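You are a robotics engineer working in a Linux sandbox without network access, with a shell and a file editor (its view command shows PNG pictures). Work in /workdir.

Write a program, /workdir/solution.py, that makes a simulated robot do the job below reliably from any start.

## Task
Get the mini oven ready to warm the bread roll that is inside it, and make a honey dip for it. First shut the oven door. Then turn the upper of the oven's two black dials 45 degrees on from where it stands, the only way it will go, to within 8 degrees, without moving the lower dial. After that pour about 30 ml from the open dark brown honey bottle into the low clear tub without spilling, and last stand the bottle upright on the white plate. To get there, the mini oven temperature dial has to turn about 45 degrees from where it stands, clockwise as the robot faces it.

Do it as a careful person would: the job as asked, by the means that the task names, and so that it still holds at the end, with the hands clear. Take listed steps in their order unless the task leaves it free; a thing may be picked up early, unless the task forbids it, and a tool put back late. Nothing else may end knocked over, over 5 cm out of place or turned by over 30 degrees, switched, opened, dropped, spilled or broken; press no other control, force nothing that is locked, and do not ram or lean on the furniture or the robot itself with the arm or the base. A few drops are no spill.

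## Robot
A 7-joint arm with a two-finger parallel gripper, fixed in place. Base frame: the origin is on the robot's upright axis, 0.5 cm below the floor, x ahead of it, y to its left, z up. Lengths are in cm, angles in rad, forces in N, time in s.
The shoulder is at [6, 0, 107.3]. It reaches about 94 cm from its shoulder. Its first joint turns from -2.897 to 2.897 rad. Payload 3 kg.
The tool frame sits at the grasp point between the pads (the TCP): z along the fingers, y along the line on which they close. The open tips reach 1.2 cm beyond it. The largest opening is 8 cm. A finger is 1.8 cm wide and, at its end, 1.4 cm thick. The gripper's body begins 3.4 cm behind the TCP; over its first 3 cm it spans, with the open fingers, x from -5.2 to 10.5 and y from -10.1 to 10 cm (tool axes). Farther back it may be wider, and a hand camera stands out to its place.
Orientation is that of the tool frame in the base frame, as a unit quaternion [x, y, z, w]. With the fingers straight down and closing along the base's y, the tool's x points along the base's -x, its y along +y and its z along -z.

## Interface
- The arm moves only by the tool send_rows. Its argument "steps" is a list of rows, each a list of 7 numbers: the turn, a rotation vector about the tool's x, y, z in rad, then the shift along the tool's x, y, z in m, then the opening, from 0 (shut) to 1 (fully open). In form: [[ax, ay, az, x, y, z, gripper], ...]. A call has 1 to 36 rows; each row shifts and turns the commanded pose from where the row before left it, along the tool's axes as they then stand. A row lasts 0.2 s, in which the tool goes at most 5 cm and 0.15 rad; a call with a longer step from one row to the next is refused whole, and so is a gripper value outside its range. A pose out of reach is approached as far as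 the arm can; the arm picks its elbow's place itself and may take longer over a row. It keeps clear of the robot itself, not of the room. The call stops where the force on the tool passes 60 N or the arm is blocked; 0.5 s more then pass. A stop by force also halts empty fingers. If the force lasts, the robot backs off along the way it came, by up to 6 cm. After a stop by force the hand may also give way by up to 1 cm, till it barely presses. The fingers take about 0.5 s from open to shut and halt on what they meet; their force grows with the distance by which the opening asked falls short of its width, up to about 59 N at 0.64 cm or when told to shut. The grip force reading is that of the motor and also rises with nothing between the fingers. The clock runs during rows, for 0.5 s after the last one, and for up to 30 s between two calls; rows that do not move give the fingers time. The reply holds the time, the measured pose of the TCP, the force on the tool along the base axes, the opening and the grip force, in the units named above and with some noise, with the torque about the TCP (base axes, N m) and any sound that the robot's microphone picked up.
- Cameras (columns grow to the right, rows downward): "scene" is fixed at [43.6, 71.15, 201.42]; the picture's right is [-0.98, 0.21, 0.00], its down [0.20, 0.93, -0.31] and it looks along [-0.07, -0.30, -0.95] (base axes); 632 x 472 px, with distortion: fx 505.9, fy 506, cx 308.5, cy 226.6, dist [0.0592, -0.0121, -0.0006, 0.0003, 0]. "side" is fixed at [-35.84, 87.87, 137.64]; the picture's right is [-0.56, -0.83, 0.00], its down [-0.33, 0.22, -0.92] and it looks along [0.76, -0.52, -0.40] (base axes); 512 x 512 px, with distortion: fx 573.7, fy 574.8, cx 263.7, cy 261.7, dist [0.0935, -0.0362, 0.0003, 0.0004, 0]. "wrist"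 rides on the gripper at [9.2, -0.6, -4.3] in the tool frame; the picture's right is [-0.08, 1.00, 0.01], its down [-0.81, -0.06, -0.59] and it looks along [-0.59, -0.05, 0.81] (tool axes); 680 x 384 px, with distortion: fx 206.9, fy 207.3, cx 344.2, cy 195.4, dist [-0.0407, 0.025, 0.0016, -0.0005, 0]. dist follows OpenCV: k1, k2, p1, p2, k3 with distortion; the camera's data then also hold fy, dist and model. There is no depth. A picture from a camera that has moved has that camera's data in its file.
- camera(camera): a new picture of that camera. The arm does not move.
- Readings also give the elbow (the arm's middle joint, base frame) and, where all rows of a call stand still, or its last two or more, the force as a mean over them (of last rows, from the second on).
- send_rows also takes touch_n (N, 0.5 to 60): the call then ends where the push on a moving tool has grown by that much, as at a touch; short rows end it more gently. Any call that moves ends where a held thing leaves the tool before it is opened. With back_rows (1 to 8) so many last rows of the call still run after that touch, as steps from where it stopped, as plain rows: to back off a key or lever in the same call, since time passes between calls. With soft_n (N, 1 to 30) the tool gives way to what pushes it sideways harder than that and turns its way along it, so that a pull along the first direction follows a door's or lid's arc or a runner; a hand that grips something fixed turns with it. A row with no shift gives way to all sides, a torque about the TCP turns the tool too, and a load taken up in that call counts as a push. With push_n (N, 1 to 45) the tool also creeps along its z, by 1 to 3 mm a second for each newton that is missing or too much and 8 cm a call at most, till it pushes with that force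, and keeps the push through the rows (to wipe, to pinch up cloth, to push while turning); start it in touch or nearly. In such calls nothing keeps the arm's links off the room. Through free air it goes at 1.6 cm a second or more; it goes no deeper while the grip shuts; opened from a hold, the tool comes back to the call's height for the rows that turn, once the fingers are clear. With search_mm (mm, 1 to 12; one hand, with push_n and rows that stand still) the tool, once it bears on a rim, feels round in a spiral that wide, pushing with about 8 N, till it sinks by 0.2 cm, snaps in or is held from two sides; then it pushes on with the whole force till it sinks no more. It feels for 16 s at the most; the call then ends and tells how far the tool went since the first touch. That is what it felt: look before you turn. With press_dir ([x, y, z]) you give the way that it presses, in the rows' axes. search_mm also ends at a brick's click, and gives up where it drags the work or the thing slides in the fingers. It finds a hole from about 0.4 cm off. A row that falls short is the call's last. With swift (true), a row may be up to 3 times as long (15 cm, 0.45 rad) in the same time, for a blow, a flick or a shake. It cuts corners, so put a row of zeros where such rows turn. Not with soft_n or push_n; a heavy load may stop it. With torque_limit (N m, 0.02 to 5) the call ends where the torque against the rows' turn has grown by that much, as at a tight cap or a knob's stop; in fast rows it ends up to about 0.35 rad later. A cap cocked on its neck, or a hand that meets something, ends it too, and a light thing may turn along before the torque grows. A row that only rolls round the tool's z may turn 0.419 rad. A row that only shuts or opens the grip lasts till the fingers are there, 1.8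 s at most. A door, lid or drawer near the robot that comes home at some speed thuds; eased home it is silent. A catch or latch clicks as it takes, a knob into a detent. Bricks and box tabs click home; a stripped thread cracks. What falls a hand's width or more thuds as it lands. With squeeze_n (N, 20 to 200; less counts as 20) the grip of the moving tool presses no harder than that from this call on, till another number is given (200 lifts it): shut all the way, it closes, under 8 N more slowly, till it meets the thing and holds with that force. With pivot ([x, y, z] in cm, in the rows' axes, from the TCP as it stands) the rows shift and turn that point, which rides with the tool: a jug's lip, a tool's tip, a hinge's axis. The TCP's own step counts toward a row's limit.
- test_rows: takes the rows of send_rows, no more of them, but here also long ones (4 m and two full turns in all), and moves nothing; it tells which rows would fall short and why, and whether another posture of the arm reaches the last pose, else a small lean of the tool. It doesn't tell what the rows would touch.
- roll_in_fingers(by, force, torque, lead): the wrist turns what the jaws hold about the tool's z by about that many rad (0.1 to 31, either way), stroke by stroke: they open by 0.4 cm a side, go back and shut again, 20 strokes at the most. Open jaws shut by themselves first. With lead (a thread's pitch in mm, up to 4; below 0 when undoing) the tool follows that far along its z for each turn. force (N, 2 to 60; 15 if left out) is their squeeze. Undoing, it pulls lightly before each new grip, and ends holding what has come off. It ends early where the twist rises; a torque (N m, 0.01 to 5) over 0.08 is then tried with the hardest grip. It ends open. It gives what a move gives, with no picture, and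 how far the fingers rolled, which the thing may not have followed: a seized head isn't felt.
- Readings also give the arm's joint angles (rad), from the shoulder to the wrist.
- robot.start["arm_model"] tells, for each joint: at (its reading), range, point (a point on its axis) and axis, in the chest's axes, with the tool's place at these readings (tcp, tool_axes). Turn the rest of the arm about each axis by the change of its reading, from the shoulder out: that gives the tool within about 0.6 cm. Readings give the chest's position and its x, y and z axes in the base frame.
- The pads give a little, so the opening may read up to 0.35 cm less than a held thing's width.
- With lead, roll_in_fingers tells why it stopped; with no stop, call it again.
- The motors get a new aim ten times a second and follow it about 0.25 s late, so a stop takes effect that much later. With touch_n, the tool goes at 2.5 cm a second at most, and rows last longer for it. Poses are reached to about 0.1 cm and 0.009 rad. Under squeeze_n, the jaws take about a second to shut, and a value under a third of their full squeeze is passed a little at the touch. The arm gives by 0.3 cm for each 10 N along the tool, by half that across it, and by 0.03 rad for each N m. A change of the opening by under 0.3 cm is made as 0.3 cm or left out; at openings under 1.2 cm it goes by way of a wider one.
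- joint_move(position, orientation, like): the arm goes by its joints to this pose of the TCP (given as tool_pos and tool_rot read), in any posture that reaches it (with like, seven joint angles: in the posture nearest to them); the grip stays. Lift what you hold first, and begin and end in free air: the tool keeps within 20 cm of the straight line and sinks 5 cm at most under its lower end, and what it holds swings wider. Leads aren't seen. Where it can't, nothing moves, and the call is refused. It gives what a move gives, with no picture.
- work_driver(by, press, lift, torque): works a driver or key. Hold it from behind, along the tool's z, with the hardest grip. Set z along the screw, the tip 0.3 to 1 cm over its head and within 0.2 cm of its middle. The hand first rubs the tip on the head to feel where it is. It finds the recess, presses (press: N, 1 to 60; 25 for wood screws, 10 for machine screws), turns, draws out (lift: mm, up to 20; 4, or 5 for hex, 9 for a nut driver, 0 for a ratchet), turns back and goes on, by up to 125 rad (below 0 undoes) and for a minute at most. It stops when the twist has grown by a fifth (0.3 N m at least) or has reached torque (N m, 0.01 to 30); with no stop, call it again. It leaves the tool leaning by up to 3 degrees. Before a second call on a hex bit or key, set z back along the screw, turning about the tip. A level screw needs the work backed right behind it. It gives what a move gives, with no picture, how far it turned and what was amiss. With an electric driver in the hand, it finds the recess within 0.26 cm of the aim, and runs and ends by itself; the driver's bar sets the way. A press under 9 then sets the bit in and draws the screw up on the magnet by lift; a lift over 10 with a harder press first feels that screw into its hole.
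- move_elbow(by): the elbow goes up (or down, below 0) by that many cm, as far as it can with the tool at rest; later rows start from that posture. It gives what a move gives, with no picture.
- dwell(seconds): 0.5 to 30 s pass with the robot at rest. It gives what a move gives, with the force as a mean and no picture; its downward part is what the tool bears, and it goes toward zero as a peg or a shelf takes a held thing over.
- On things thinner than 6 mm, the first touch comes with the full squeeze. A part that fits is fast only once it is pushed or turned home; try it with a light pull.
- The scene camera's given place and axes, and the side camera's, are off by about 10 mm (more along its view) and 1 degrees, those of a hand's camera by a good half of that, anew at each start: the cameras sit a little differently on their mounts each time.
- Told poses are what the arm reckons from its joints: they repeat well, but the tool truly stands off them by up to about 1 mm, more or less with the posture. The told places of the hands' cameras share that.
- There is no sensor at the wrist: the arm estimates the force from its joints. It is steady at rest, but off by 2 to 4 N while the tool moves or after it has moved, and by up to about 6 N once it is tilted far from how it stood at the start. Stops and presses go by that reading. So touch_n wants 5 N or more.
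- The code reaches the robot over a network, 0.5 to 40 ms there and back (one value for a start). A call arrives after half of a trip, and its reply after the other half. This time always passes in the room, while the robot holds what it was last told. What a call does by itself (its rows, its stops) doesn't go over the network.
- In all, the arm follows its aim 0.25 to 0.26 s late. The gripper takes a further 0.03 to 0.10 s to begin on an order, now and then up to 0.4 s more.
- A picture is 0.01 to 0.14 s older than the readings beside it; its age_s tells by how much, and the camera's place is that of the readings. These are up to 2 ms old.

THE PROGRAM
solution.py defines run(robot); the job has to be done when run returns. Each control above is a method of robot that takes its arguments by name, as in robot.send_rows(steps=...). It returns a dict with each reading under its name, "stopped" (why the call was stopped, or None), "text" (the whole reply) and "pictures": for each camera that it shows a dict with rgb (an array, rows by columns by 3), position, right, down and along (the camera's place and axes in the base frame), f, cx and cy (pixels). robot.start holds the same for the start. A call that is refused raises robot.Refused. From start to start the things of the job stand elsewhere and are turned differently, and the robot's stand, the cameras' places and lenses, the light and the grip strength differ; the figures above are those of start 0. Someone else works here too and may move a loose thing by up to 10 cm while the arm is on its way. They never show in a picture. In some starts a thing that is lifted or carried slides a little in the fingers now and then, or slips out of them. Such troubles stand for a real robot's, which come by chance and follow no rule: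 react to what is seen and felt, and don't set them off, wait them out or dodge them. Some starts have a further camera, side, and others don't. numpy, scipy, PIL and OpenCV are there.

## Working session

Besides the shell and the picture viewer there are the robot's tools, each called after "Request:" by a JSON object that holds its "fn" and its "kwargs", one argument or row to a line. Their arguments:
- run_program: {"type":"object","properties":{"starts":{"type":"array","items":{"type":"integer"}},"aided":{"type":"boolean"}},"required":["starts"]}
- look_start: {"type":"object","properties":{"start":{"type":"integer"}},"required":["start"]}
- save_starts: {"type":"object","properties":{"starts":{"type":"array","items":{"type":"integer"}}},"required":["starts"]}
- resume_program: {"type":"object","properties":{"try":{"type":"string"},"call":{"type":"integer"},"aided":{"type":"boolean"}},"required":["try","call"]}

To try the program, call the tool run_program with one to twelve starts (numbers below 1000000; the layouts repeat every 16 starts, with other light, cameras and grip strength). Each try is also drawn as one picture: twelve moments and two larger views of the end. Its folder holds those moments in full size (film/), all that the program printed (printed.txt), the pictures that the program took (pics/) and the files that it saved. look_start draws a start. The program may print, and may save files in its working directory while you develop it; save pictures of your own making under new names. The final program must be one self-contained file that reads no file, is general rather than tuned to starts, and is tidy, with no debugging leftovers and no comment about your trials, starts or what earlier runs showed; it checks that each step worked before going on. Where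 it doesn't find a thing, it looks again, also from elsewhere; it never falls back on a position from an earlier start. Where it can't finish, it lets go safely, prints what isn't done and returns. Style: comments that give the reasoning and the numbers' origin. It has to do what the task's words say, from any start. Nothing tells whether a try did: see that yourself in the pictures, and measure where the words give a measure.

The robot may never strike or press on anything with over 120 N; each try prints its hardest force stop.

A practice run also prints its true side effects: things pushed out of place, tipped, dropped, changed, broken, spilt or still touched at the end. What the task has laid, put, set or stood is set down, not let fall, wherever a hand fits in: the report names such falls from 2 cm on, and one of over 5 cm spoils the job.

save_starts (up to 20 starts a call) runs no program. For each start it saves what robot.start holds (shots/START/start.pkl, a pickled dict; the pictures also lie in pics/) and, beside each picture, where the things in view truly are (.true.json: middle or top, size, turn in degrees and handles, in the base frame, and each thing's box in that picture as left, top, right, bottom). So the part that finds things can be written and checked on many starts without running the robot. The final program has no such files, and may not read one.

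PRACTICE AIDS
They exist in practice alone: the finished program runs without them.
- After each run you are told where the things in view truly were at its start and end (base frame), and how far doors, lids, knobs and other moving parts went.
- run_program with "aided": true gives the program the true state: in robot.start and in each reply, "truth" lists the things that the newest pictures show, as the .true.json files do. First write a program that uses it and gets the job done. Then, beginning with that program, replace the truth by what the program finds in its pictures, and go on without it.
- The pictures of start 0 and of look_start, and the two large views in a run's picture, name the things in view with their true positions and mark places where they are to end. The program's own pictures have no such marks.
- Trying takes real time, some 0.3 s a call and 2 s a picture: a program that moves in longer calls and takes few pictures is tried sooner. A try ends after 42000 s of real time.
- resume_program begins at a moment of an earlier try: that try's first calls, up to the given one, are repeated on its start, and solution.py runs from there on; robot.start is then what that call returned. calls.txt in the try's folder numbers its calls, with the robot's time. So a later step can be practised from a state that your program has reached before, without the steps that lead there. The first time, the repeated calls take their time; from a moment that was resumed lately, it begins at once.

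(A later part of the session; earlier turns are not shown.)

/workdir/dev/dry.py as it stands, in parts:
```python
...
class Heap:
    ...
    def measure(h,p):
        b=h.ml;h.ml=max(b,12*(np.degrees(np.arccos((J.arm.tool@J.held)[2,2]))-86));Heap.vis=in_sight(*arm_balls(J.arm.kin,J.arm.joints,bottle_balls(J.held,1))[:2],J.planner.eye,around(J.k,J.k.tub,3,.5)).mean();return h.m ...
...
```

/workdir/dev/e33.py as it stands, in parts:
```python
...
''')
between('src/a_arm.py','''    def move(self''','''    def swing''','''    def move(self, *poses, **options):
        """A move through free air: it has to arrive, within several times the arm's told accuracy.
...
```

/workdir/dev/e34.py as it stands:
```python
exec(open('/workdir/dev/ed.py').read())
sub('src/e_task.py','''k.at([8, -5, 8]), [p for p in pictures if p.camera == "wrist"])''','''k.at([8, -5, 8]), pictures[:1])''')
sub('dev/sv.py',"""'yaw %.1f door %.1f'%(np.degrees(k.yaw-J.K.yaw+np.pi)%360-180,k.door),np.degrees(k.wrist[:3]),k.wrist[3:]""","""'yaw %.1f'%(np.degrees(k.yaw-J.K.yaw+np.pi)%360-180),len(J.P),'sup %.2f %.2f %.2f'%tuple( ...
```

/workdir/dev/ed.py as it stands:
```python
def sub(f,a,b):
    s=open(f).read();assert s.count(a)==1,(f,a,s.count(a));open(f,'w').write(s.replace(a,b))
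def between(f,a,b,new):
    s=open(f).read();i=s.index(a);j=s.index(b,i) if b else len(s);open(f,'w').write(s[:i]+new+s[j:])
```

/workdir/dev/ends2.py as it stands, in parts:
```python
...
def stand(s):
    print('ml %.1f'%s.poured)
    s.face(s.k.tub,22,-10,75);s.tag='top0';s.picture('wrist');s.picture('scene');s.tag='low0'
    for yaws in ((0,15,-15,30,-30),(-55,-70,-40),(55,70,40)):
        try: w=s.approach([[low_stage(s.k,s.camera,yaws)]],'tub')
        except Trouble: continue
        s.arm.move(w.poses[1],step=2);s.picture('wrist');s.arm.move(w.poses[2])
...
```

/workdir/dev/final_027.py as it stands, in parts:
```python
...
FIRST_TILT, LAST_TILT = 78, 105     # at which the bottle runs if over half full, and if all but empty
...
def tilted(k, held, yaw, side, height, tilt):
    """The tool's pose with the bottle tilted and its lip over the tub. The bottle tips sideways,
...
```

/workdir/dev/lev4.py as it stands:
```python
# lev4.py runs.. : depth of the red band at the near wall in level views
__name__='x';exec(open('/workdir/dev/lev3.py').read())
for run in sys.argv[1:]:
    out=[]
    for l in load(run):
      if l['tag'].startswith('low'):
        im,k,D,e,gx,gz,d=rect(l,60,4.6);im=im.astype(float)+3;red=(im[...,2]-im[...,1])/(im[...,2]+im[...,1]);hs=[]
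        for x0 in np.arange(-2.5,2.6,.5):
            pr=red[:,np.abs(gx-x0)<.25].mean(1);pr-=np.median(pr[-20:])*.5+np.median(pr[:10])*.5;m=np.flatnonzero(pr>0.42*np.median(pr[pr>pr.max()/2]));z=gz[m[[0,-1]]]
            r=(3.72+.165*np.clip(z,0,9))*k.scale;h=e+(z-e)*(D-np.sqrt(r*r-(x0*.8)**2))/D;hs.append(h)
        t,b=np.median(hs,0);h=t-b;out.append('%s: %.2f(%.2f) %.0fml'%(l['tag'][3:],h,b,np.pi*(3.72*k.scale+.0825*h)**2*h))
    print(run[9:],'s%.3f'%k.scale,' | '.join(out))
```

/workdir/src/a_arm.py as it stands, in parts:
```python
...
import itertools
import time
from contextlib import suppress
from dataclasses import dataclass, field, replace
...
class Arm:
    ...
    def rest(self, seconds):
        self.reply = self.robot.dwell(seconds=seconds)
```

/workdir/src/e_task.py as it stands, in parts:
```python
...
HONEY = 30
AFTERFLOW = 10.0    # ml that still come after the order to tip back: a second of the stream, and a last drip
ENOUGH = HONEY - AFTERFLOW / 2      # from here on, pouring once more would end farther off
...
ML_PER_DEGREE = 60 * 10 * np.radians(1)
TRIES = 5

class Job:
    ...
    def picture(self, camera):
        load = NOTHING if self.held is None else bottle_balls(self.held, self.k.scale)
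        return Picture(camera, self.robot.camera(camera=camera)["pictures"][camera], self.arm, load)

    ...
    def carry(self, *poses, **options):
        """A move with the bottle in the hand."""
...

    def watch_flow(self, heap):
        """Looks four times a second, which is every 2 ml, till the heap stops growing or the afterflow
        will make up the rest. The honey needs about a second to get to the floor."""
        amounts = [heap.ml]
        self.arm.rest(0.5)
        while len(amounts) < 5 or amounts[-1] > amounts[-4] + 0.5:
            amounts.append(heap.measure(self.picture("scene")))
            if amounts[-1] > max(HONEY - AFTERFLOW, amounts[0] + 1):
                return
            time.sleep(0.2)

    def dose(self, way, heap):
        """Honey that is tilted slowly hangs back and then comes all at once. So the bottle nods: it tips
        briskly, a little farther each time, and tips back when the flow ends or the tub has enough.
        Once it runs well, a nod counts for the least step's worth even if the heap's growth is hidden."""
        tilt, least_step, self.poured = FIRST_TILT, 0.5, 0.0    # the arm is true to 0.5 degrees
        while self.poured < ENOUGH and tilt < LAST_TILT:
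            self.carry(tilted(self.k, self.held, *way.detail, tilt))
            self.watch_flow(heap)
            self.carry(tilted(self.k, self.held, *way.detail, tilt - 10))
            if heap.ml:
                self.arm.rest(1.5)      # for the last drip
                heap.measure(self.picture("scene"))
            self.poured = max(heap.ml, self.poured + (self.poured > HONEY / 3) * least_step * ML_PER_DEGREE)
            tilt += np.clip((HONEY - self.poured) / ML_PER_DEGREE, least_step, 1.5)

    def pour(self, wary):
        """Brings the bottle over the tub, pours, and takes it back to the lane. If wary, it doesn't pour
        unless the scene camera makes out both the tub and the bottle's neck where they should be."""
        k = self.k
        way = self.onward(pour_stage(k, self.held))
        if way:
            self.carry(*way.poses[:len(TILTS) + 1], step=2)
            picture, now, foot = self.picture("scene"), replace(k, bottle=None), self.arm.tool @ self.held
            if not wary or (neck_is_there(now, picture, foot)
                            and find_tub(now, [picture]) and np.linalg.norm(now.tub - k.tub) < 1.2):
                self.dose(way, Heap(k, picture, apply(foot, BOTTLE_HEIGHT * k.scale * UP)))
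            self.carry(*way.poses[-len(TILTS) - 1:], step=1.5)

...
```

Request:
{"fn": "run_program", "kwargs": {
  "starts": [405,411,408,404,413,415,409,412,319],
  "aided": true
}}

```text
start 405: the program ran to its end; ended at 286 s after 171 calls; force stops 0; side effects: none; picture: runs/029_start405/film.png
truly, at the start (base frame, cm): mini oven door middle [13.7, 65.5, 85.5], turned to 88.0 degrees (shut 0.0, open 88.0); mini oven temperature dial middle [36.0, 56.9, 101.7], turned to 0.0 degrees (shut 0.0, open 270.0); honey bottle middle [28.5, 49.8, 91.6], turned -27.0 degrees; portion tub middle [47.4, 30.8, 88.7], turned 164.0 degrees; side plate middle [68.4, 22.6, 86.8], turned 134.0 degrees
truly, at the end (base frame, cm): mini oven door middle [22.3, 73.6, 96.9], turned to -0.0 degrees (shut 0.0, open 88.0); mini oven temperature dial middle [36.0, 56.9, 101.7], turned to 0.0 degrees (shut 0.0, open 270.0); honey bottle middle [17.6, 63.7, 91.6], turned -24.0 degrees; portion tub middle [47.4, 30.8, 88.7], turned 164.0 degrees; side plate middle [68.4, 22.6, 86.8], turned 134.0 degrees; toaster browning dial middle [57.3, 39.0, 89.3], turned to 100.0 degrees (shut 0.0, open 250.0); toaster cancel button middle [53.4, 43.7, 89.3], slid to -0.0 (shut 0.0, open 0.2); toaster lever middle [63.0, 48.4, 97.6], slid to -0.0 (shut 0.0, open 7.1); toaster middle [65.2, 50.5, 94.7], turned -47.0 degrees; mini oven timer dial middle [36.0, 56.9, 92.1], turned to -0.0 degrees (shut 0.0, open 270.0); slice of bread middle [83.6, 6.3, 87.0]; side plate middle [83.5, 6.2, 86.8], turned 133.0 degrees; kitchen timer dial middle [89.4, 34.9, 90.5], turned to 0.0 degrees (shut 0.0, open 355.0)
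truly, parts that move: mini oven door turns from 0 (shut) to 88 (open) degrees: 88 at the start, -0 to 88 on the way, -0 at the end; mini oven temperature dial turns from 0 (shut) to 270 (open) degrees: 0 at the start, 0 to 0 on the way, 0 at the end; mini oven timer dial turns from 0 (shut) to 270 (open) degrees: -0 at the start, -0 to -0 on the way, -0 at the end; toaster browning dial turns from 0 (shut) to 250 (open) degrees: 100 at the start, 100 to 100 on the way, 100 at the end; toaster cancel button slides from 0 (shut) to 2 (open) mm: -0 at the start, -0 to -0 on the way, -0 at the end; toaster lever slides from 0 (shut) to 71 (open) mm: -0 at the start, -0 to -0 on the way, -0 at the end; left base unit door turns from 0 (shut) to 108 (open) degrees: 0 at the start, 0 to 0 on the way, 0 at the end; kitchen timer dial turns from 0 (shut) to 355 (open) degrees: 0 at the start, 0 to 0 on the way, 0 at the end
SLIP 87.5 stopped in row 3: the held thing left the tool; the commanded pose is now the measured one 0.0 [ 18.13 -11.46   0.21]
hold 0 91.4:0.9 93.1:4.2 93.4:9.0 94.0:15.0 94.4:22.7 95.0:29.9
ml 29.9
Done, with about 30 ml of honey in the tub.

start 411: the program ran to its end; ended at 337 s after 201 calls; force stops 0; side effects: none; picture: runs/029_start411/film.png
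truly, at the start (base frame, cm): mini oven door middle [22.0, 63.3, 83.3], turned to 88.0 degrees (shut 0.0, open 88.0); mini oven temperature dial middle [43.5, 53.2, 99.4], turned to 0.0 degrees (shut 0.0, open 270.0); honey bottle middle [48.4, 45.0, 89.3], turned 32.0 degrees; portion tub middle [51.1, 29.7, 87.5], turned -153.0 degrees; side plate middle [75.8, 19.7, 85.5], turned -108.0 degrees; toaster browning dial middle [63.6, 34.4, 88.0], turned to 100.0 degrees (shut 0.0, open 250.0)
truly, at the end (base frame, cm): mini oven door middle [31.1, 70.7, 94.7], turned to -0.0 degrees (shut 0.0, open 88.0); mini oven temperature dial middle [43.5, 53.2, 99.4], turned to 0.0 degrees (shut 0.0, open 270.0); honey bottle middle [25.9, 61.6, 89.3], turned 21.0 degrees; portion tub middle [51.1, 29.7, 87.5], turned -153.0 degrees; side plate middle [75.8, 19.7, 85.5], turned -108.0 degrees; toaster browning dial middle [63.6, 34.4, 88.0], turned to 100.0 degrees (shut 0.0, open 250.0); toaster cancel button middle [60.4, 38.9, 88.0], slid to -0.0 (shut 0.0, open 0.2); toaster lever middle [69.8, 42.9, 96.1], slid to -0.0 (shut 0.0, open 6.9); toaster middle [72.0, 44.7, 93.2], turned -51.0 degrees; mini oven timer dial middle [43.5, 53.2, 89.8], turned to -0.0 degrees (shut 0.0, open 270.0)
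truly, parts that move: mini oven door turns from 0 (shut) to 88 (open) degrees: 88 at the start, -0 to 88 on the way, -0 at the end; mini oven temperature dial turns from 0 (shut) to 270 (open) degrees: 0 at the start, 0 to 0 on the way, 0 at the end; toaster browning dial turns from 0 (shut) to 250 (open) degrees: 100 at the start, 100 to 100 on the way, 100 at the end; mini oven timer dial turns from 0 (shut) to 270 (open) degrees: -0 at the start, -0 to -0 on the way, -0 at the end; toaster cancel button slides from 0 (shut) to 2 (open) mm: -0 at the start, -0 to -0 on the way, -0 at the end; toaster lever slides from 0 (shut) to 69 (open) mm: -0 at the start, -0 to -0 on the way, -0 at the end; left base unit door turns from 0 (shut) to 108 (open) degrees: 0 at the start, 0 to 0 on the way, 0 at the end; kitchen timer dial turns from 0 (shut) to 355 (open) degrees: 0 at the start, 0 to 0 on the way, 0 at the end
hold 0 91.7:1.3 92.8:4.2 93.4:10.4 93.6:14.8 94.3:17.5 94.9:24.9 95.8:28.9
ml 28.9
Done, with about 29 ml of honey in the tub.

start 408: the program ran to its end; ended at 253 s after 160 calls; force stops 0; side effects: none; picture: runs/029_start408/film.png
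truly, at the start (base frame, cm): mini oven door middle [10.6, 66.2, 84.3], turned to 88.0 degrees (shut 0.0, open 88.0); mini oven temperature dial middle [33.9, 60.7, 100.5], turned to -0.0 degrees (shut 0.0, open 270.0); honey bottle middle [35.9, 51.2, 90.3], turned 42.0 degrees; portion tub middle [52.5, 40.5, 88.5], turned -16.0 degrees; side plate middle [70.2, 32.2, 86.5], turned 154.0 degrees
truly, at the end (base frame, cm): mini oven door middle [18.1, 75.3, 95.7], turned to -0.0 degrees (shut 0.0, open 88.0); mini oven temperature dial middle [33.9, 60.7, 100.5], turned to -0.0 degrees (shut 0.0, open 270.0); honey bottle middle [14.7, 65.5, 90.3], turned 53.0 degrees; portion tub middle [52.5, 40.5, 88.5], turned -16.0 degrees; side plate middle [70.2, 32.2, 86.5], turned 154.0 degrees; toaster browning dial middle [56.8, 45.3, 89.2], turned to 100.0 degrees (shut 0.0, open 250.0); toaster lever middle [61.7, 55.9, 97.8], slid to -0.0 (shut 0.0, open 7.4); toaster middle [63.7, 58.4, 94.7], turned -39.0 degrees; mini oven timer dial middle [33.9, 60.7, 90.8], turned to -0.0 degrees (shut 0.0, open 270.0); macadamia pouch middle [83.8, 53.9, 97.3], turned -132.0 degrees; kitchen timer dial middle [90.2, 41.1, 90.6], turned to 0.0 degrees (shut 0.0, open 355.0); slice of bread middle [88.0, 17.0, 86.8]; side plate middle [87.9, 16.9, 86.5], turned 141.0 degrees; kitchen timer middle [90.2, 41.1, 87.4], turned 15.0 degrees
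truly, parts that move: mini oven door turns from 0 (shut) to 88 (open) degrees: 88 at the start, -0 to 88 on the way, -0 at the end; mini oven temperature dial turns from 0 (shut) to 270 (open) degrees: -0 at the start, -0 to -0 on the way, -0 at the end; mini oven timer dial turns from 0 (shut) to 270 (open) degrees: -0 at the start, -0 to -0 on the way, -0 at the end; toaster browning dial turns from 0 (shut) to 250 (open) degrees: 100 at the start, 100 to 100 on the way, 100 at the end; toaster lever slides from 0 (shut) to 74 (open) mm: -0 at the start, -0 to -0 on the way, -0 at the end; toaster cancel button slides from 0 (shut) to 2 (open) mm: -0 at the start, -0 to -0 on the way, -0 at the end; left base unit door turns from 0 (shut) to 108 (open) degrees: 0 at the start, 0 to 0 on the way, 0 at the end; kitchen timer dial turns from 0 (shut) to 355 (open) degrees: 0 at the start, 0 to 0 on the way, 0 at the end
hold 0 90.4:0.7 91.1:1.9 92.3:4.9 92.7:4.9 93.3:12.7 94.0:19.4 94.4:26.9 95.2:31.9
ml 31.9
Done, with about 32 ml of honey in the tub.

start 404: the program ran to its end; ended at 237 s after 145 calls; force stops 0; side effects: none; picture: runs/029_start404/film.png
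truly, at the start (base frame, cm): mini oven door middle [8.8, 62.2, 92.6], turned to 88.0 degrees (shut 0.0, open 88.0); mini oven temperature dial middle [32.6, 56.4, 109.2], turned to 0.0 degrees (shut 0.0, open 270.0); honey bottle middle [31.6, 44.3, 98.8], turned 92.0 degrees; portion tub middle [47.1, 30.1, 90.0], turned 115.0 degrees; side plate middle [68.7, 25.9, 88.0], turned 137.0 degrees; toaster browning dial middle [56.0, 40.6, 90.9], turned to 100.0 degrees (shut 0.0, open 250.0)
truly, at the end (base frame, cm): mini oven door middle [16.6, 71.5, 104.3], turned to -0.0 degrees (shut 0.0, open 88.0); mini oven temperature dial middle [32.6, 56.4, 109.2], turned to 0.0 degrees (shut 0.0, open 270.0); honey bottle middle [13.2, 61.3, 98.8], turned 100.0 degrees; portion tub middle [47.1, 30.1, 90.0], turned 115.0 degrees; side plate middle [68.7, 25.9, 88.0], turned 137.0 degrees; toaster browning dial middle [56.0, 40.6, 90.9], turned to 100.0 degrees (shut 0.0, open 250.0); toaster cancel button middle [51.8, 44.5, 90.9], slid to -0.0 (shut 0.0, open 0.2); toaster lever middle [61.1, 51.2, 100.0], slid to -0.0 (shut 0.0, open 7.8); toaster middle [63.1, 53.7, 96.7], turned -40.0 degrees; mini oven timer dial middle [32.6, 56.4, 99.3], turned to -0.0 degrees (shut 0.0, open 270.0); kitchen timer dial middle [83.1, 37.6, 92.1], turned to 0.0 degrees (shut 0.0, open 355.0); kitchen timer middle [83.1, 37.6, 88.8], turned -46.0 degrees; slice of bread middle [87.5, 11.1, 88.2]; chocolate thins box middle [82.2, 49.1, 97.5], turned -79.0 degrees; side plate middle [87.5, 11.1, 88.0], turned 140.0 degrees; jug cap middle [92.8, 29.1, 106.8], turned 155.0 degrees
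truly, parts that move: mini oven door turns from 0 (shut) to 88 (open) degrees: 88 at the start, -0 to 88 on the way, -0 at the end; mini oven temperature dial turns from 0 (shut) to 270 (open) degrees: 0 at the start, 0 to 0 on the way, 0 at the end; toaster browning dial turns from 0 (shut) to 250 (open) degrees: 100 at the start, 100 to 100 on the way, 100 at the end; mini oven timer dial turns from 0 (shut) to 270 (open) degrees: -0 at the start, -0 to -0 on the way, -0 at the end; toaster lever slides from 0 (shut) to 78 (open) mm: -0 at the start, -0 to -0 on the way, -0 at the end; toaster cancel button slides from 0 (shut) to 2 (open) mm: -0 at the start, -0 to -0 on the way, -0 at the end; kitchen timer dial turns from 0 (shut) to 355 (open) degrees: 0 at the start, 0 to 0 on the way, 0 at the end; left base unit door turns from 0 (shut) to 108 (open) degrees: 0 at the start, 0 to 0 on the way, 0 at the end
hold 0.4 87.3:1.2 88.6:4.6 88.9:8.2 89.6:13.1 89.8:17.4 90.8:24.0 91.3:32.1
ml 32.1
Done, with about 32 ml of honey in the tub.

start 413: the program ran to its end; ended at 235 s after 131 calls; force stops 0; side effects: none; picture: runs/029_start413/film.png
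truly, at the start (base frame, cm): mini oven door middle [19.7, 63.9, 87.9], turned to 88.0 degrees (shut 0.0, open 88.0); mini oven temperature dial middle [42.2, 53.2, 104.9], turned to -0.0 degrees (shut 0.0, open 270.0); honey bottle middle [41.0, 44.5, 94.3], turned 87.0 degrees; portion tub middle [54.0, 31.4, 92.3], turned -66.0 degrees; side plate middle [76.4, 18.1, 90.3], turned -37.0 degrees; toaster browning dial middle [62.2, 32.5, 93.0], turned to 100.0 degrees (shut 0.0, open 250.0); toaster lever middle [69.5, 42.1, 101.8], slid to -0.0 (shut 0.0, open 7.6)
truly, at the end (base frame, cm): mini oven door middle [29.3, 71.6, 99.9], turned to -0.0 degrees (shut 0.0, open 88.0); mini oven temperature dial middle [42.2, 53.2, 104.9], turned to -0.0 degrees (shut 0.0, open 270.0); honey bottle middle [21.6, 58.8, 94.3], turned 99.0 degrees; portion tub middle [54.0, 31.4, 92.3], turned -66.0 degrees; side plate middle [76.4, 18.1, 90.3], turned -37.0 degrees; toaster browning dial middle [62.2, 32.5, 93.0], turned to 100.0 degrees (shut 0.0, open 250.0); toaster cancel button middle [58.8, 37.3, 93.0], slid to -0.0 (shut 0.0, open 0.2); toaster lever middle [69.5, 42.1, 101.8], slid to -0.0 (shut 0.0, open 7.6); toaster middle [72.1, 44.2, 98.7], turned -51.0 degrees; mini oven timer dial middle [42.2, 53.2, 94.8], turned to -0.0 degrees (shut 0.0, open 270.0); kitchen timer dial middle [92.4, 21.7, 93.8], turned to 0.0 degrees (shut 0.0, open 355.0)
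truly, parts that move: mini oven door turns from 0 (shut) to 88 (open) degrees: 88 at the start, -0 to 88 on the way, -0 at the end; mini oven temperature dial turns from 0 (shut) to 270 (open) degrees: -0 at the start, -0 to -0 on the way, -0 at the end; toaster browning dial turns from 0 (shut) to 250 (open) degrees: 100 at the start, 100 to 100 on the way, 100 at the end; toaster lever slides from 0 (shut) to 76 (open) mm: -0 at the start, -0 to -0 on the way, -0 at the end; mini oven timer dial turns from 0 (shut) to 270 (open) degrees: -0 at the start, -0 to -0 on the way, -0 at the end; toaster cancel button slides from 0 (shut) to 2 (open) mm: -0 at the start, -0 to -0 on the way, -0 at the end; kitchen timer dial turns from 0 (shut) to 355 (open) degrees: 0 at the start, 0 to 0 on the way, 0 at the end; left base unit door turns from 0 (shut) to 108 (open) degrees: 0 at the start, 0 to 0 on the way, 0 at the end
hold 0.4 82.6:0.2 83.7:0.1 84.8:2.9 86.0:8.9 86.2:14.9 87.1:24.8 87.5:34.9
ml 34.9
Done, with about 35 ml of honey in the tub.

start 415: the program ran to its end; ended at 220 s after 128 calls; force stops 0; side effects: none; picture: runs/029_start415/film.png
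truly, at the start (base frame, cm): mini oven door middle [24.1, 68.9, 92.1], turned to 88.0 degrees (shut 0.0, open 88.0); mini oven temperature dial middle [37.0, 48.5, 108.4], turned to -0.0 degrees (shut 0.0, open 270.0); honey bottle middle [39.9, 40.5, 98.2], turned 119.0 degrees; portion tub middle [34.5, 24.9, 88.9], turned 140.0 degrees; side plate middle [42.7, 2.6, 86.9], turned -175.0 degrees; mini oven timer dial middle [37.0, 48.5, 98.7], turned to -0.0 degrees (shut 0.0, open 270.0)
truly, at the end (base frame, cm): mini oven door middle [36.0, 70.2, 103.6], turned to -0.0 degrees (shut 0.0, open 88.0); mini oven temperature dial middle [37.0, 48.5, 108.4], turned to -0.0 degrees (shut 0.0, open 270.0); honey bottle middle [26.5, 65.6, 98.2], turned 83.0 degrees; portion tub middle [34.5, 24.9, 88.9], turned 140.0 degrees; side plate middle [42.7, 2.6, 86.9], turned -175.0 degrees; mini oven timer dial middle [37.0, 48.5, 98.7], turned to -0.0 degrees (shut 0.0, open 270.0)
truly, parts that move: mini oven door turns from 0 (shut) to 88 (open) degrees: 88 at the start, -0 to 88 on the way, -0 at the end; mini oven temperature dial turns from 0 (shut) to 270 (open) degrees: -0 at the start, -0 to -0 on the way, -0 at the end; mini oven timer dial turns from 0 (shut) to 270 (open) degrees: -0 at the start, -0 to -0 on the way, -0 at the end; toaster lever slides from 0 (shut) to 73 (open) mm: -0 at the start, -0 to -0 on the way, -0 at the end; toaster browning dial turns from 0 (shut) to 250 (open) degrees: 100 at the start, 100 to 100 on the way, 100 at the end; kitchen timer dial turns from 0 (shut) to 355 (open) degrees: 0 at the start, 0 to 0 on the way, 0 at the end; toaster cancel button slides from 0 (shut) to 2 (open) mm: -0 at the start, -0 to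 -0 on the way, -0 at the end; left base unit door turns from 0 (shut) to 108 (open) degrees: 0 at the start, 0 to 0 on the way, 0 at the end
hold 0.4 82.6:0.5 83.8:1.6 84.9:4.1 85.3:11.9 85.9:15.9 86.5:20.9 87.3:28.9
ml 28.9
Done, with about 29 ml of honey in the tub.

start 409: the program ran to its end; ended at 251 s after 142 calls; force stops 0; side effects: none; picture: runs/029_start409/film.png
truly, at the start (base frame, cm): mini oven door middle [21.4, 66.8, 86.1], turned to 88.0 degrees (shut 0.0, open 88.0); mini oven temperature dial middle [43.5, 56.4, 102.7], turned to -0.0 degrees (shut 0.0, open 270.0); honey bottle middle [39.1, 47.8, 92.3], turned -80.0 degrees; portion tub middle [56.0, 25.2, 90.4], turned -23.0 degrees; side plate middle [73.6, 19.6, 88.4], turned 119.0 degrees; toaster browning dial middle [65.9, 36.4, 91.4], turned to 100.0 degrees (shut 0.0, open 250.0)
truly, at the end (base frame, cm): mini oven door middle [30.8, 74.4, 97.8], turned to -0.0 degrees (shut 0.0, open 88.0); mini oven temperature dial middle [43.5, 56.4, 102.7], turned to -0.0 degrees (shut 0.0, open 270.0); honey bottle middle [25.4, 65.0, 92.3], turned -73.0 degrees; portion tub middle [56.0, 25.2, 90.4], turned -23.0 degrees; side plate middle [73.6, 19.6, 88.4], turned 119.0 degrees; toaster browning dial middle [65.9, 36.4, 91.4], turned to 100.0 degrees (shut 0.0, open 250.0); toaster cancel button middle [62.1, 41.6, 91.4], slid to -0.0 (shut 0.0, open 0.2); toaster lever middle [72.1, 45.6, 100.9], slid to -0.0 (shut 0.0, open 8.1); toaster middle [74.4, 47.5, 97.5], turned -51.0 degrees; kitchen timer dial middle [91.5, 29.0, 92.0], turned to 0.0 degrees (shut 0.0, open 355.0); slice of bread middle [90.2, 1.1, 88.6]; kitchen timer middle [91.5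, 29.0, 89.1], turned -81.0 degrees; side plate middle [90.1, 1.0, 88.4], turned 129.0 degrees; jar lid middle [101.5, 15.7, 102.1], turned 86.0 degrees; mini oven timer dial middle [43.5, 56.4, 92.8], turned to -0.0 degrees (shut 0.0, open 270.0)
truly, parts that move: mini oven door turns from 0 (shut) to 88 (open) degrees: 88 at the start, -0 to 88 on the way, -0 at the end; mini oven temperature dial turns from 0 (shut) to 270 (open) degrees: -0 at the start, -0 to -0 on the way, -0 at the end; toaster browning dial turns from 0 (shut) to 250 (open) degrees: 100 at the start, 100 to 100 on the way, 100 at the end; mini oven timer dial turns from 0 (shut) to 270 (open) degrees: -0 at the start, -0 to -0 on the way, -0 at the end; toaster cancel button slides from 0 (shut) to 2 (open) mm: -0 at the start, -0 to -0 on the way, -0 at the end; toaster lever slides from 0 (shut) to 81 (open) mm: -0 at the start, -0 to -0 on the way, -0 at the end; kitchen timer dial turns from 0 (shut) to 355 (open) degrees: 0 at the start, 0 to 0 on the way, 0 at the end; left base unit door turns from 0 (shut) to 108 (open) degrees: 0 at the start, 0 to 0 on the way, 0 at the end
hold 0.8 88.8:1.1 89.6:5.4 90.5:11.0 90.9:20.2 91.5:30.3
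ml 30.3
Done, with about 30 ml of honey in the tub.

start 412: the program ran to its end; ended at 254 s after 150 calls; force stops 0; side effects: none; picture: runs/029_start412/film.png
truly, at the start (base frame, cm): mini oven door middle [12.9, 63.3, 86.9], turned to 88.0 degrees (shut 0.0, open 88.0); mini oven temperature dial middle [35.5, 53.9, 103.6], turned to -0.0 degrees (shut 0.0, open 270.0); honey bottle middle [41.1, 47.9, 93.2], turned 111.0 degrees; portion tub middle [49.5, 28.9, 89.5], turned -105.0 degrees; side plate middle [65.8, 17.9, 87.4], turned -144.0 degrees; toaster lever middle [62.8, 44.5, 98.5], slid to -0.0 (shut 0.0, open 7.3); toaster browning dial middle [56.0, 34.5, 90.1], turned to 100.0 degrees (shut 0.0, open 250.0); toaster middle [65.3, 46.7, 95.5], turned -48.0 degrees; jug cap middle [84.4, 38.3, 106.2], turned 60.0 degrees
truly, at the end (base frame, cm): mini oven door middle [22.0, 71.4, 98.7], turned to -0.0 degrees (shut 0.0, open 88.0); mini oven temperature dial middle [35.5, 53.9, 103.6], turned to -0.0 degrees (shut 0.0, open 270.0); honey bottle middle [16.9, 62.1, 93.2], turned 72.0 degrees; portion tub middle [49.5, 28.9, 89.5], turned -105.0 degrees; side plate middle [65.8, 17.9, 87.4], turned -144.0 degrees; toaster browning dial middle [56.0, 34.5, 90.1], turned to 100.0 degrees (shut 0.0, open 250.0); toaster lever middle [62.8, 44.5, 98.5], slid to -0.0 (shut 0.0, open 7.3); toaster middle [65.3, 46.7, 95.5], turned -48.0 degrees; mini oven timer dial middle [35.5, 53.9, 93.7], turned to -0.0 degrees (shut 0.0, open 270.0); kitchen timer dial middle [84.8, 27.1, 91.5], turned to 0.0 degrees (shut 0.0, open 355.0); jug cap middle [84.4, 38.3, 106.2], turned 60.0 degrees; kitchen timer middle [84.8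, 27.1, 88.3], turned -84.0 degrees; maple syrup jug middle [84.6, 38.7, 96.7], turned 60.0 degrees; slice of bread middle [82.9, 0.9, 87.7]; side plate middle [82.9, 0.8, 87.4], turned 132.0 degrees
truly, parts that move: mini oven door turns from 0 (shut) to 88 (open) degrees: 88 at the start, 0 to 88 on the way, -0 at the end; mini oven temperature dial turns from 0 (shut) to 270 (open) degrees: -0 at the start, -0 to -0 on the way, -0 at the end; toaster lever slides from 0 (shut) to 73 (open) mm: -0 at the start, -0 to -0 on the way, -0 at the end; toaster browning dial turns from 0 (shut) to 250 (open) degrees: 100 at the start, 100 to 100 on the way, 100 at the end; mini oven timer dial turns from 0 (shut) to 270 (open) degrees: -0 at the start, -0 to -0 on the way, -0 at the end; toaster cancel button slides from 0 (shut) to 2 (open) mm: -0 at the start, -0 to -0 on the way, -0 at the end; kitchen timer dial turns from 0 (shut) to 355 (open) degrees: 0 at the start, 0 to 0 on the way, 0 at the end; left base unit door turns from 0 (shut) to 108 (open) degrees: 0 at the start, 0 to 0 on the way, 0 at the end
hold 0.8 88.8:0.5 89.6:1.9 90.8:8.6 91.5:14.7 91.6:20.1 92.5:23.4 93.3:32.9
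ml 32.9
Done, with about 33 ml of honey in the tub.

start 319: the program ran to its end; ended at 220 s after 132 calls; force stops 0; side effects: none; picture: runs/029_start319/film.png
truly, at the start (base frame, cm): mini oven door middle [24.1, 68.9, 92.1], turned to 88.0 degrees (shut 0.0, open 88.0); mini oven temperature dial middle [37.0, 48.5, 108.4], turned to -0.0 degrees (shut 0.0, open 270.0); honey bottle middle [39.9, 40.5, 98.2], turned 119.0 degrees; portion tub middle [34.5, 24.9, 88.9], turned 140.0 degrees; side plate middle [42.7, 2.6, 86.9], turned -175.0 degrees; toaster lever middle [53.8, 25.5, 98.1], slid to -0.0 (shut 0.0, open 7.3)
truly, at the end (base frame, cm): mini oven door middle [36.0, 70.2, 103.6], turned to -0.0 degrees (shut 0.0, open 88.0); mini oven temperature dial middle [37.0, 48.5, 108.4], turned to -0.0 degrees (shut 0.0, open 270.0); honey bottle middle [26.8, 65.6, 98.2], turned 102.0 degrees; portion tub middle [34.5, 24.9, 88.9], turned 140.0 degrees; side plate middle [42.7, 2.6, 86.9], turned -175.0 degrees; mini oven timer dial middle [37.0, 48.5, 98.7], turned to -0.0 degrees (shut 0.0, open 270.0)
truly, parts that move: mini oven door turns from 0 (shut) to 88 (open) degrees: 88 at the start, -0 to 88 on the way, -0 at the end; mini oven temperature dial turns from 0 (shut) to 270 (open) degrees: -0 at the start, -0 to -0 on the way, -0 at the end; toaster lever slides from 0 (shut) to 73 (open) mm: -0 at the start, -0 to -0 on the way, -0 at the end; mini oven timer dial turns from 0 (shut) to 270 (open) degrees: -0 at the start, -0 to -0 on the way, -0 at the end; toaster cancel button slides from 0 (shut) to 2 (open) mm: -0 at the start, -0 to -0 on the way, -0 at the end; toaster browning dial turns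 from 0 (shut) to 250 (open) degrees: 100 at the start, 100 to 100 on the way, 100 at the end; kitchen timer dial turns from 0 (shut) to 355 (open) degrees: 0 at the start, 0 to 0 on the way, 0 at the end; left base unit door turns from 0 (shut) to 108 (open) degrees: 0 at the start, 0 to 0 on the way, 0 at the end
hold 0.8 85.9:0.1 86.9:1.4 87.7:3.9 89.0:8.4 89.4:15.4 90.1:32.4
ml 32.4
Done, with about 32 ml of honey in the tub.
```

```bash
cd /workdir && cat src/*.py > solution.py
python3 dev/lev3.py 'low' $(ls runs | grep ^029_); python3 dev/lev4.py $(ls runs | grep ^029_); grep ^nod runs/029_start319/dev.txt | tail -3; grep ^nod runs/029_start413/dev.txt | tail -3
```

```text
319 s0.985 0: 0.50(0.13) 21ml | 0: 2.88(0.17) 138ml
404 s1.008 0: 0.86(0.13) 39ml | 0: 0.59(0.36) 27ml | 0: 0.65(0.27) 30ml
405 s0.981 0: 0.67(0.12) 29ml | 0: 0.55(0.12) 24ml | 0: 0.53(0.19) 23ml
408 s0.982 0: 0.81(0.13) 35ml | 0: 0.66(0.14) 28ml | 0: 0.61(0.16) 26ml
409 s1.008 0: 0.43(0.34) 19ml | 0: 0.56(0.11) 25ml | 0: 0.44(0.24) 20ml
411 s0.976 0: 0.86(0.10) 37ml | 0: 0.82(0.15) 35ml | 0: 0.56(0.25) 24ml
412 s0.997 0: 0.78(0.17) 35ml | 0: 0.65(0.22) 29ml | 0: 0.80(0.15) 36ml
413 s1.024 0: 0.83(0.11) 39ml | 0: 0.75(0.18) 35ml | 0: 0.77(0.15) 36ml
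415 s0.989 0: 0.85(0.14) 38ml | 0: 2.71(0.11) 130ml
nod 0.8 89.0 89.0: 5.7 8.4
nod 0.8 89.6 89.4: 12.2 15.4
nod 0.8 90.2 90.1: 19.1 32.4
nod 0.4 86.6 86.2: 11.2 14.9
nod 0.4 87.2 87.1: 17.6 24.8
nod 0.4 87.8 87.5: 29.5 34.9
```

View /workdir/viz/b.png

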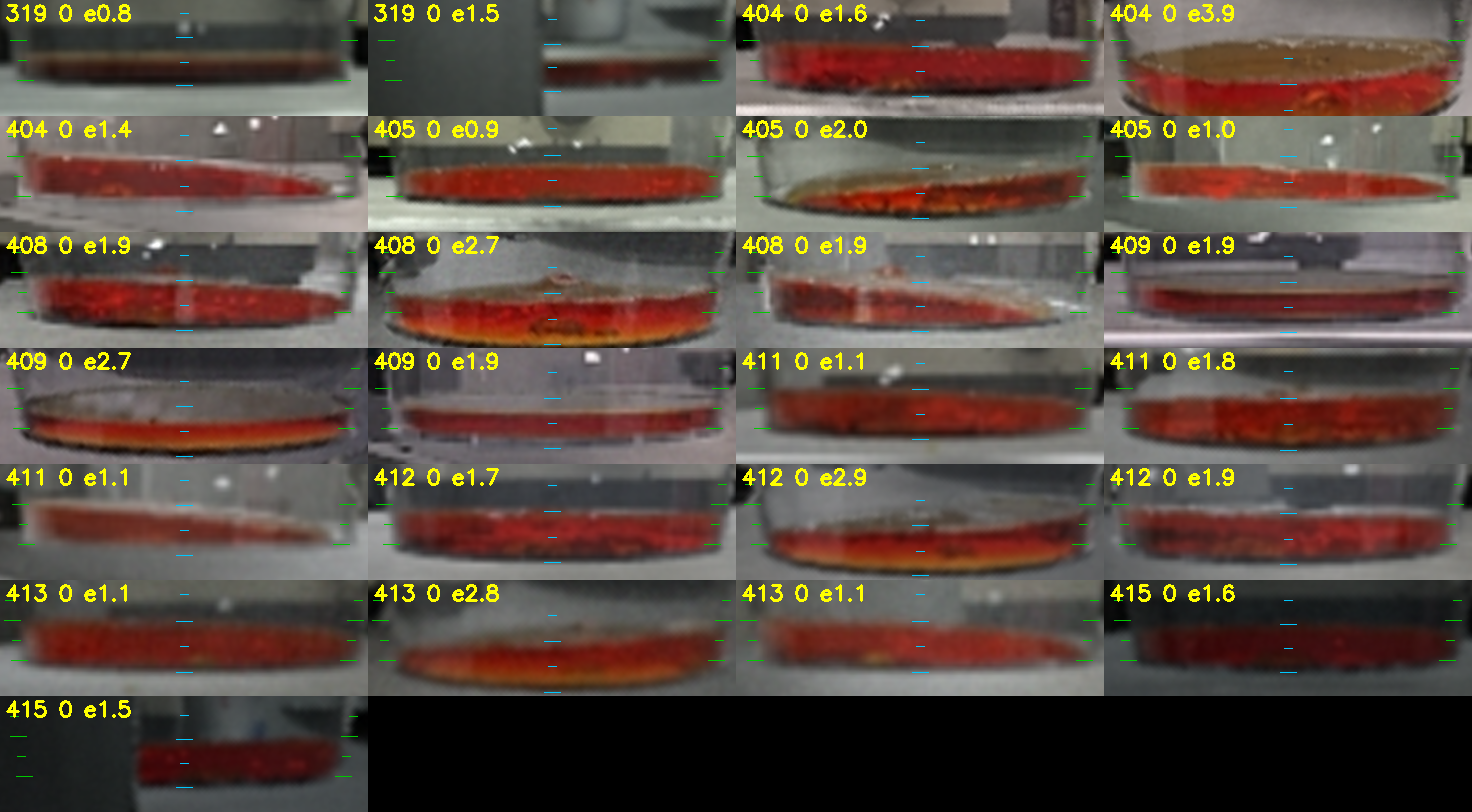

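```bash
cd /workdir && cp -r src /tmp/src027 && cat > dev/e35.py <<'E'
exec(open('/workdir/dev/ed.py').read())
between('src/e_task.py','AFTERFLOW =','TRIES = 5','''NOD_STEP = 0.5      # degrees: the finest change of tilt to which the arm is true
# In the level bottle the honey's surface is about 60 square cm, with its middle 10 cm behind the lip.
# Each such step lifts this much of it over the lip.
ML_PER_NOD = 60 * 10 * np.radians(NOD_STEP)
ENOUGH = HONEY - ML_PER_NOD / 2     # from here on, one more nod would end farther off
''')
between('src/e_task.py','    def watch_flow','    def pour(self','''    def dose(self, way, heap):
        """Honey that is tilted slowly hangs back and then comes all at once. So the bottle nods: it tips
        briskly, stays for the half second that ends a call, and comes back, a little farther each time.
        Once it runs well, a nod's yield is known within 2 ml. That keeps the count true if the
        heap's edge goes out of sight, or if the heap slumps and covers the floor all at once."""
        tilt, self.poured = FIRST_TILT, 0.0
        while self.poured < ENOUGH and tilt < LAST_TILT:
            self.carry(tilted(self.k, self.held, *way.detail, tilt))
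            self.carry(tilted(self.k, self.held, *way.detail, tilt - 10))
            self.arm.rest(1.5)      # till the thread has broken and fallen in
            seen, expected = heap.measure(self.picture("scene")), self.poured + ML_PER_NOD
            self.poured = seen if self.poured < HONEY / 3 else np.clip(seen, expected - 2, expected + 2)
            tilt += NOD_STEP * np.interp(self.poured, (0, 1, ML_PER_NOD), (3, 2, 1))    # faster till it runs

''')
sub('src/a_arm.py','import time\n','')
E
python3 dev/e35.py; grep -n 'time\.' src/*.py; cat dev/dry.py | grep -n -i -E 'heap|sleep|dose'
cat > dev/ends4.py <<'E'

E
sed -n '/^def low_stage/,/^Heap.measure=meas/p;/^def stand(s)/,$p' dev/ends2.py >> dev/ends4.py
python3 - <<'E'
exec(open('/workdir/dev/ed.py').read())
sub('dev/ends4.py',"print('ml %.1f'%s.poured)","print('ml %.1f'%s.poured,*[':'.join(l['tag'].split()[1:]) for l in s.log if l['tag'].startswith('dose') and l['tag'].split()[2]!='0.0'])")
E
cat dev/ends4.py
```

```text
src/e_task.py:260:        briskly, stays for the half second that ends a call, and comes back, a little farther each time.
33:fit=lambda *a:0;neck_is_there=lambda *a:True;time.sleep=lambda s:0;dial_angle=lambda *a:RB.dial
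35:class Heap:
39:        b=h.ml;h.ml=max(b,12*(np.degrees(np.arccos((J.arm.tool@J.held)[2,2]))-86));Heap.vis=in_sight(*arm_balls(J.arm.kin,J.arm.joints,bottle_balls(J.held,1))[:2],J.planner.eye,around(J.k,J.k.tub,3,.5)).mean();return h.ml
68:    a=a.split(':');ACT=[a[1:]] if a[1:] else [];RB=Dry(int(a[0]));t=time.time();print(':'.join(a),end=' ');run(RB);print('vis %.2f'%Heap.vis,'%.0fs'%(time.time()-t),flush=True)

def low_stage(k,camera,yaws):
    ways=[]
    for yaw,dip,roll,dist in itertools.product(yaws,(1,5,10),(-90,-135,90,135,180),(15,18,22)):
        z=k.axes(yaw,dip)[:,2];C=pose(aim(z,np.cross(z,UP))@rot([0,0,np.radians(roll)]),k.tub+0.8*UP-dist*z)
        T=C@inv(camera);ways.append(Way([shifted(T,14*UP),T,shifted(T,14*UP)],0.25*dip+0.15*dist+0.03*abs(yaw-yaws[0]),(yaw,dip,roll,dist)))
    return ways,[Leg()]*3
def meas(h,p):
    r=_meas(h,p);J.log[-1]['k']=dict(vars(h.k));t=np.degrees(np.arccos((J.arm.tool@J.held)[2,2]));J.log[-1]['tag']='dose %.1f %.1f'%(t,h.ml);return r
Heap.measure=meas
def stand(s):
    print('ml %.1f'%s.poured,*[':'.join(l['tag'].split()[1:]) for l in s.log if l['tag'].startswith('dose') and l['tag'].split()[2]!='0.0'])
    s.face(s.k.tub,22,-10,75);s.tag='top0';s.picture('wrist');s.picture('scene');s.tag='low0'
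    for yaws in ((0,15,-15,30,-30),(-55,-70,-40),(55,70,40)):
        try: w=s.approach([[low_stage(s.k,s.camera,yaws)]],'tub')
        except Trouble: continue
        s.arm.move(w.poses[1],step=2);s.picture('wrist');s.arm.move(w.poses[2])
Job.stand_on_plate=stand
Job.turn_dial=lambda s:None
```

```bash
cd /workdir && sed -i 's/\[2,2\]))-86))/[2,2]))-76))/' dev/dry.py && cat src/*.py > solution.py && timeout 300 python3 dev/dry.py 1 && cat src/*.py dev/hook.py dev/ends4.py > solution.py
```

```text
1 (-45, -1, 18) Done, with about 30 ml of honey in the tub.
vis 0.78 39s
```

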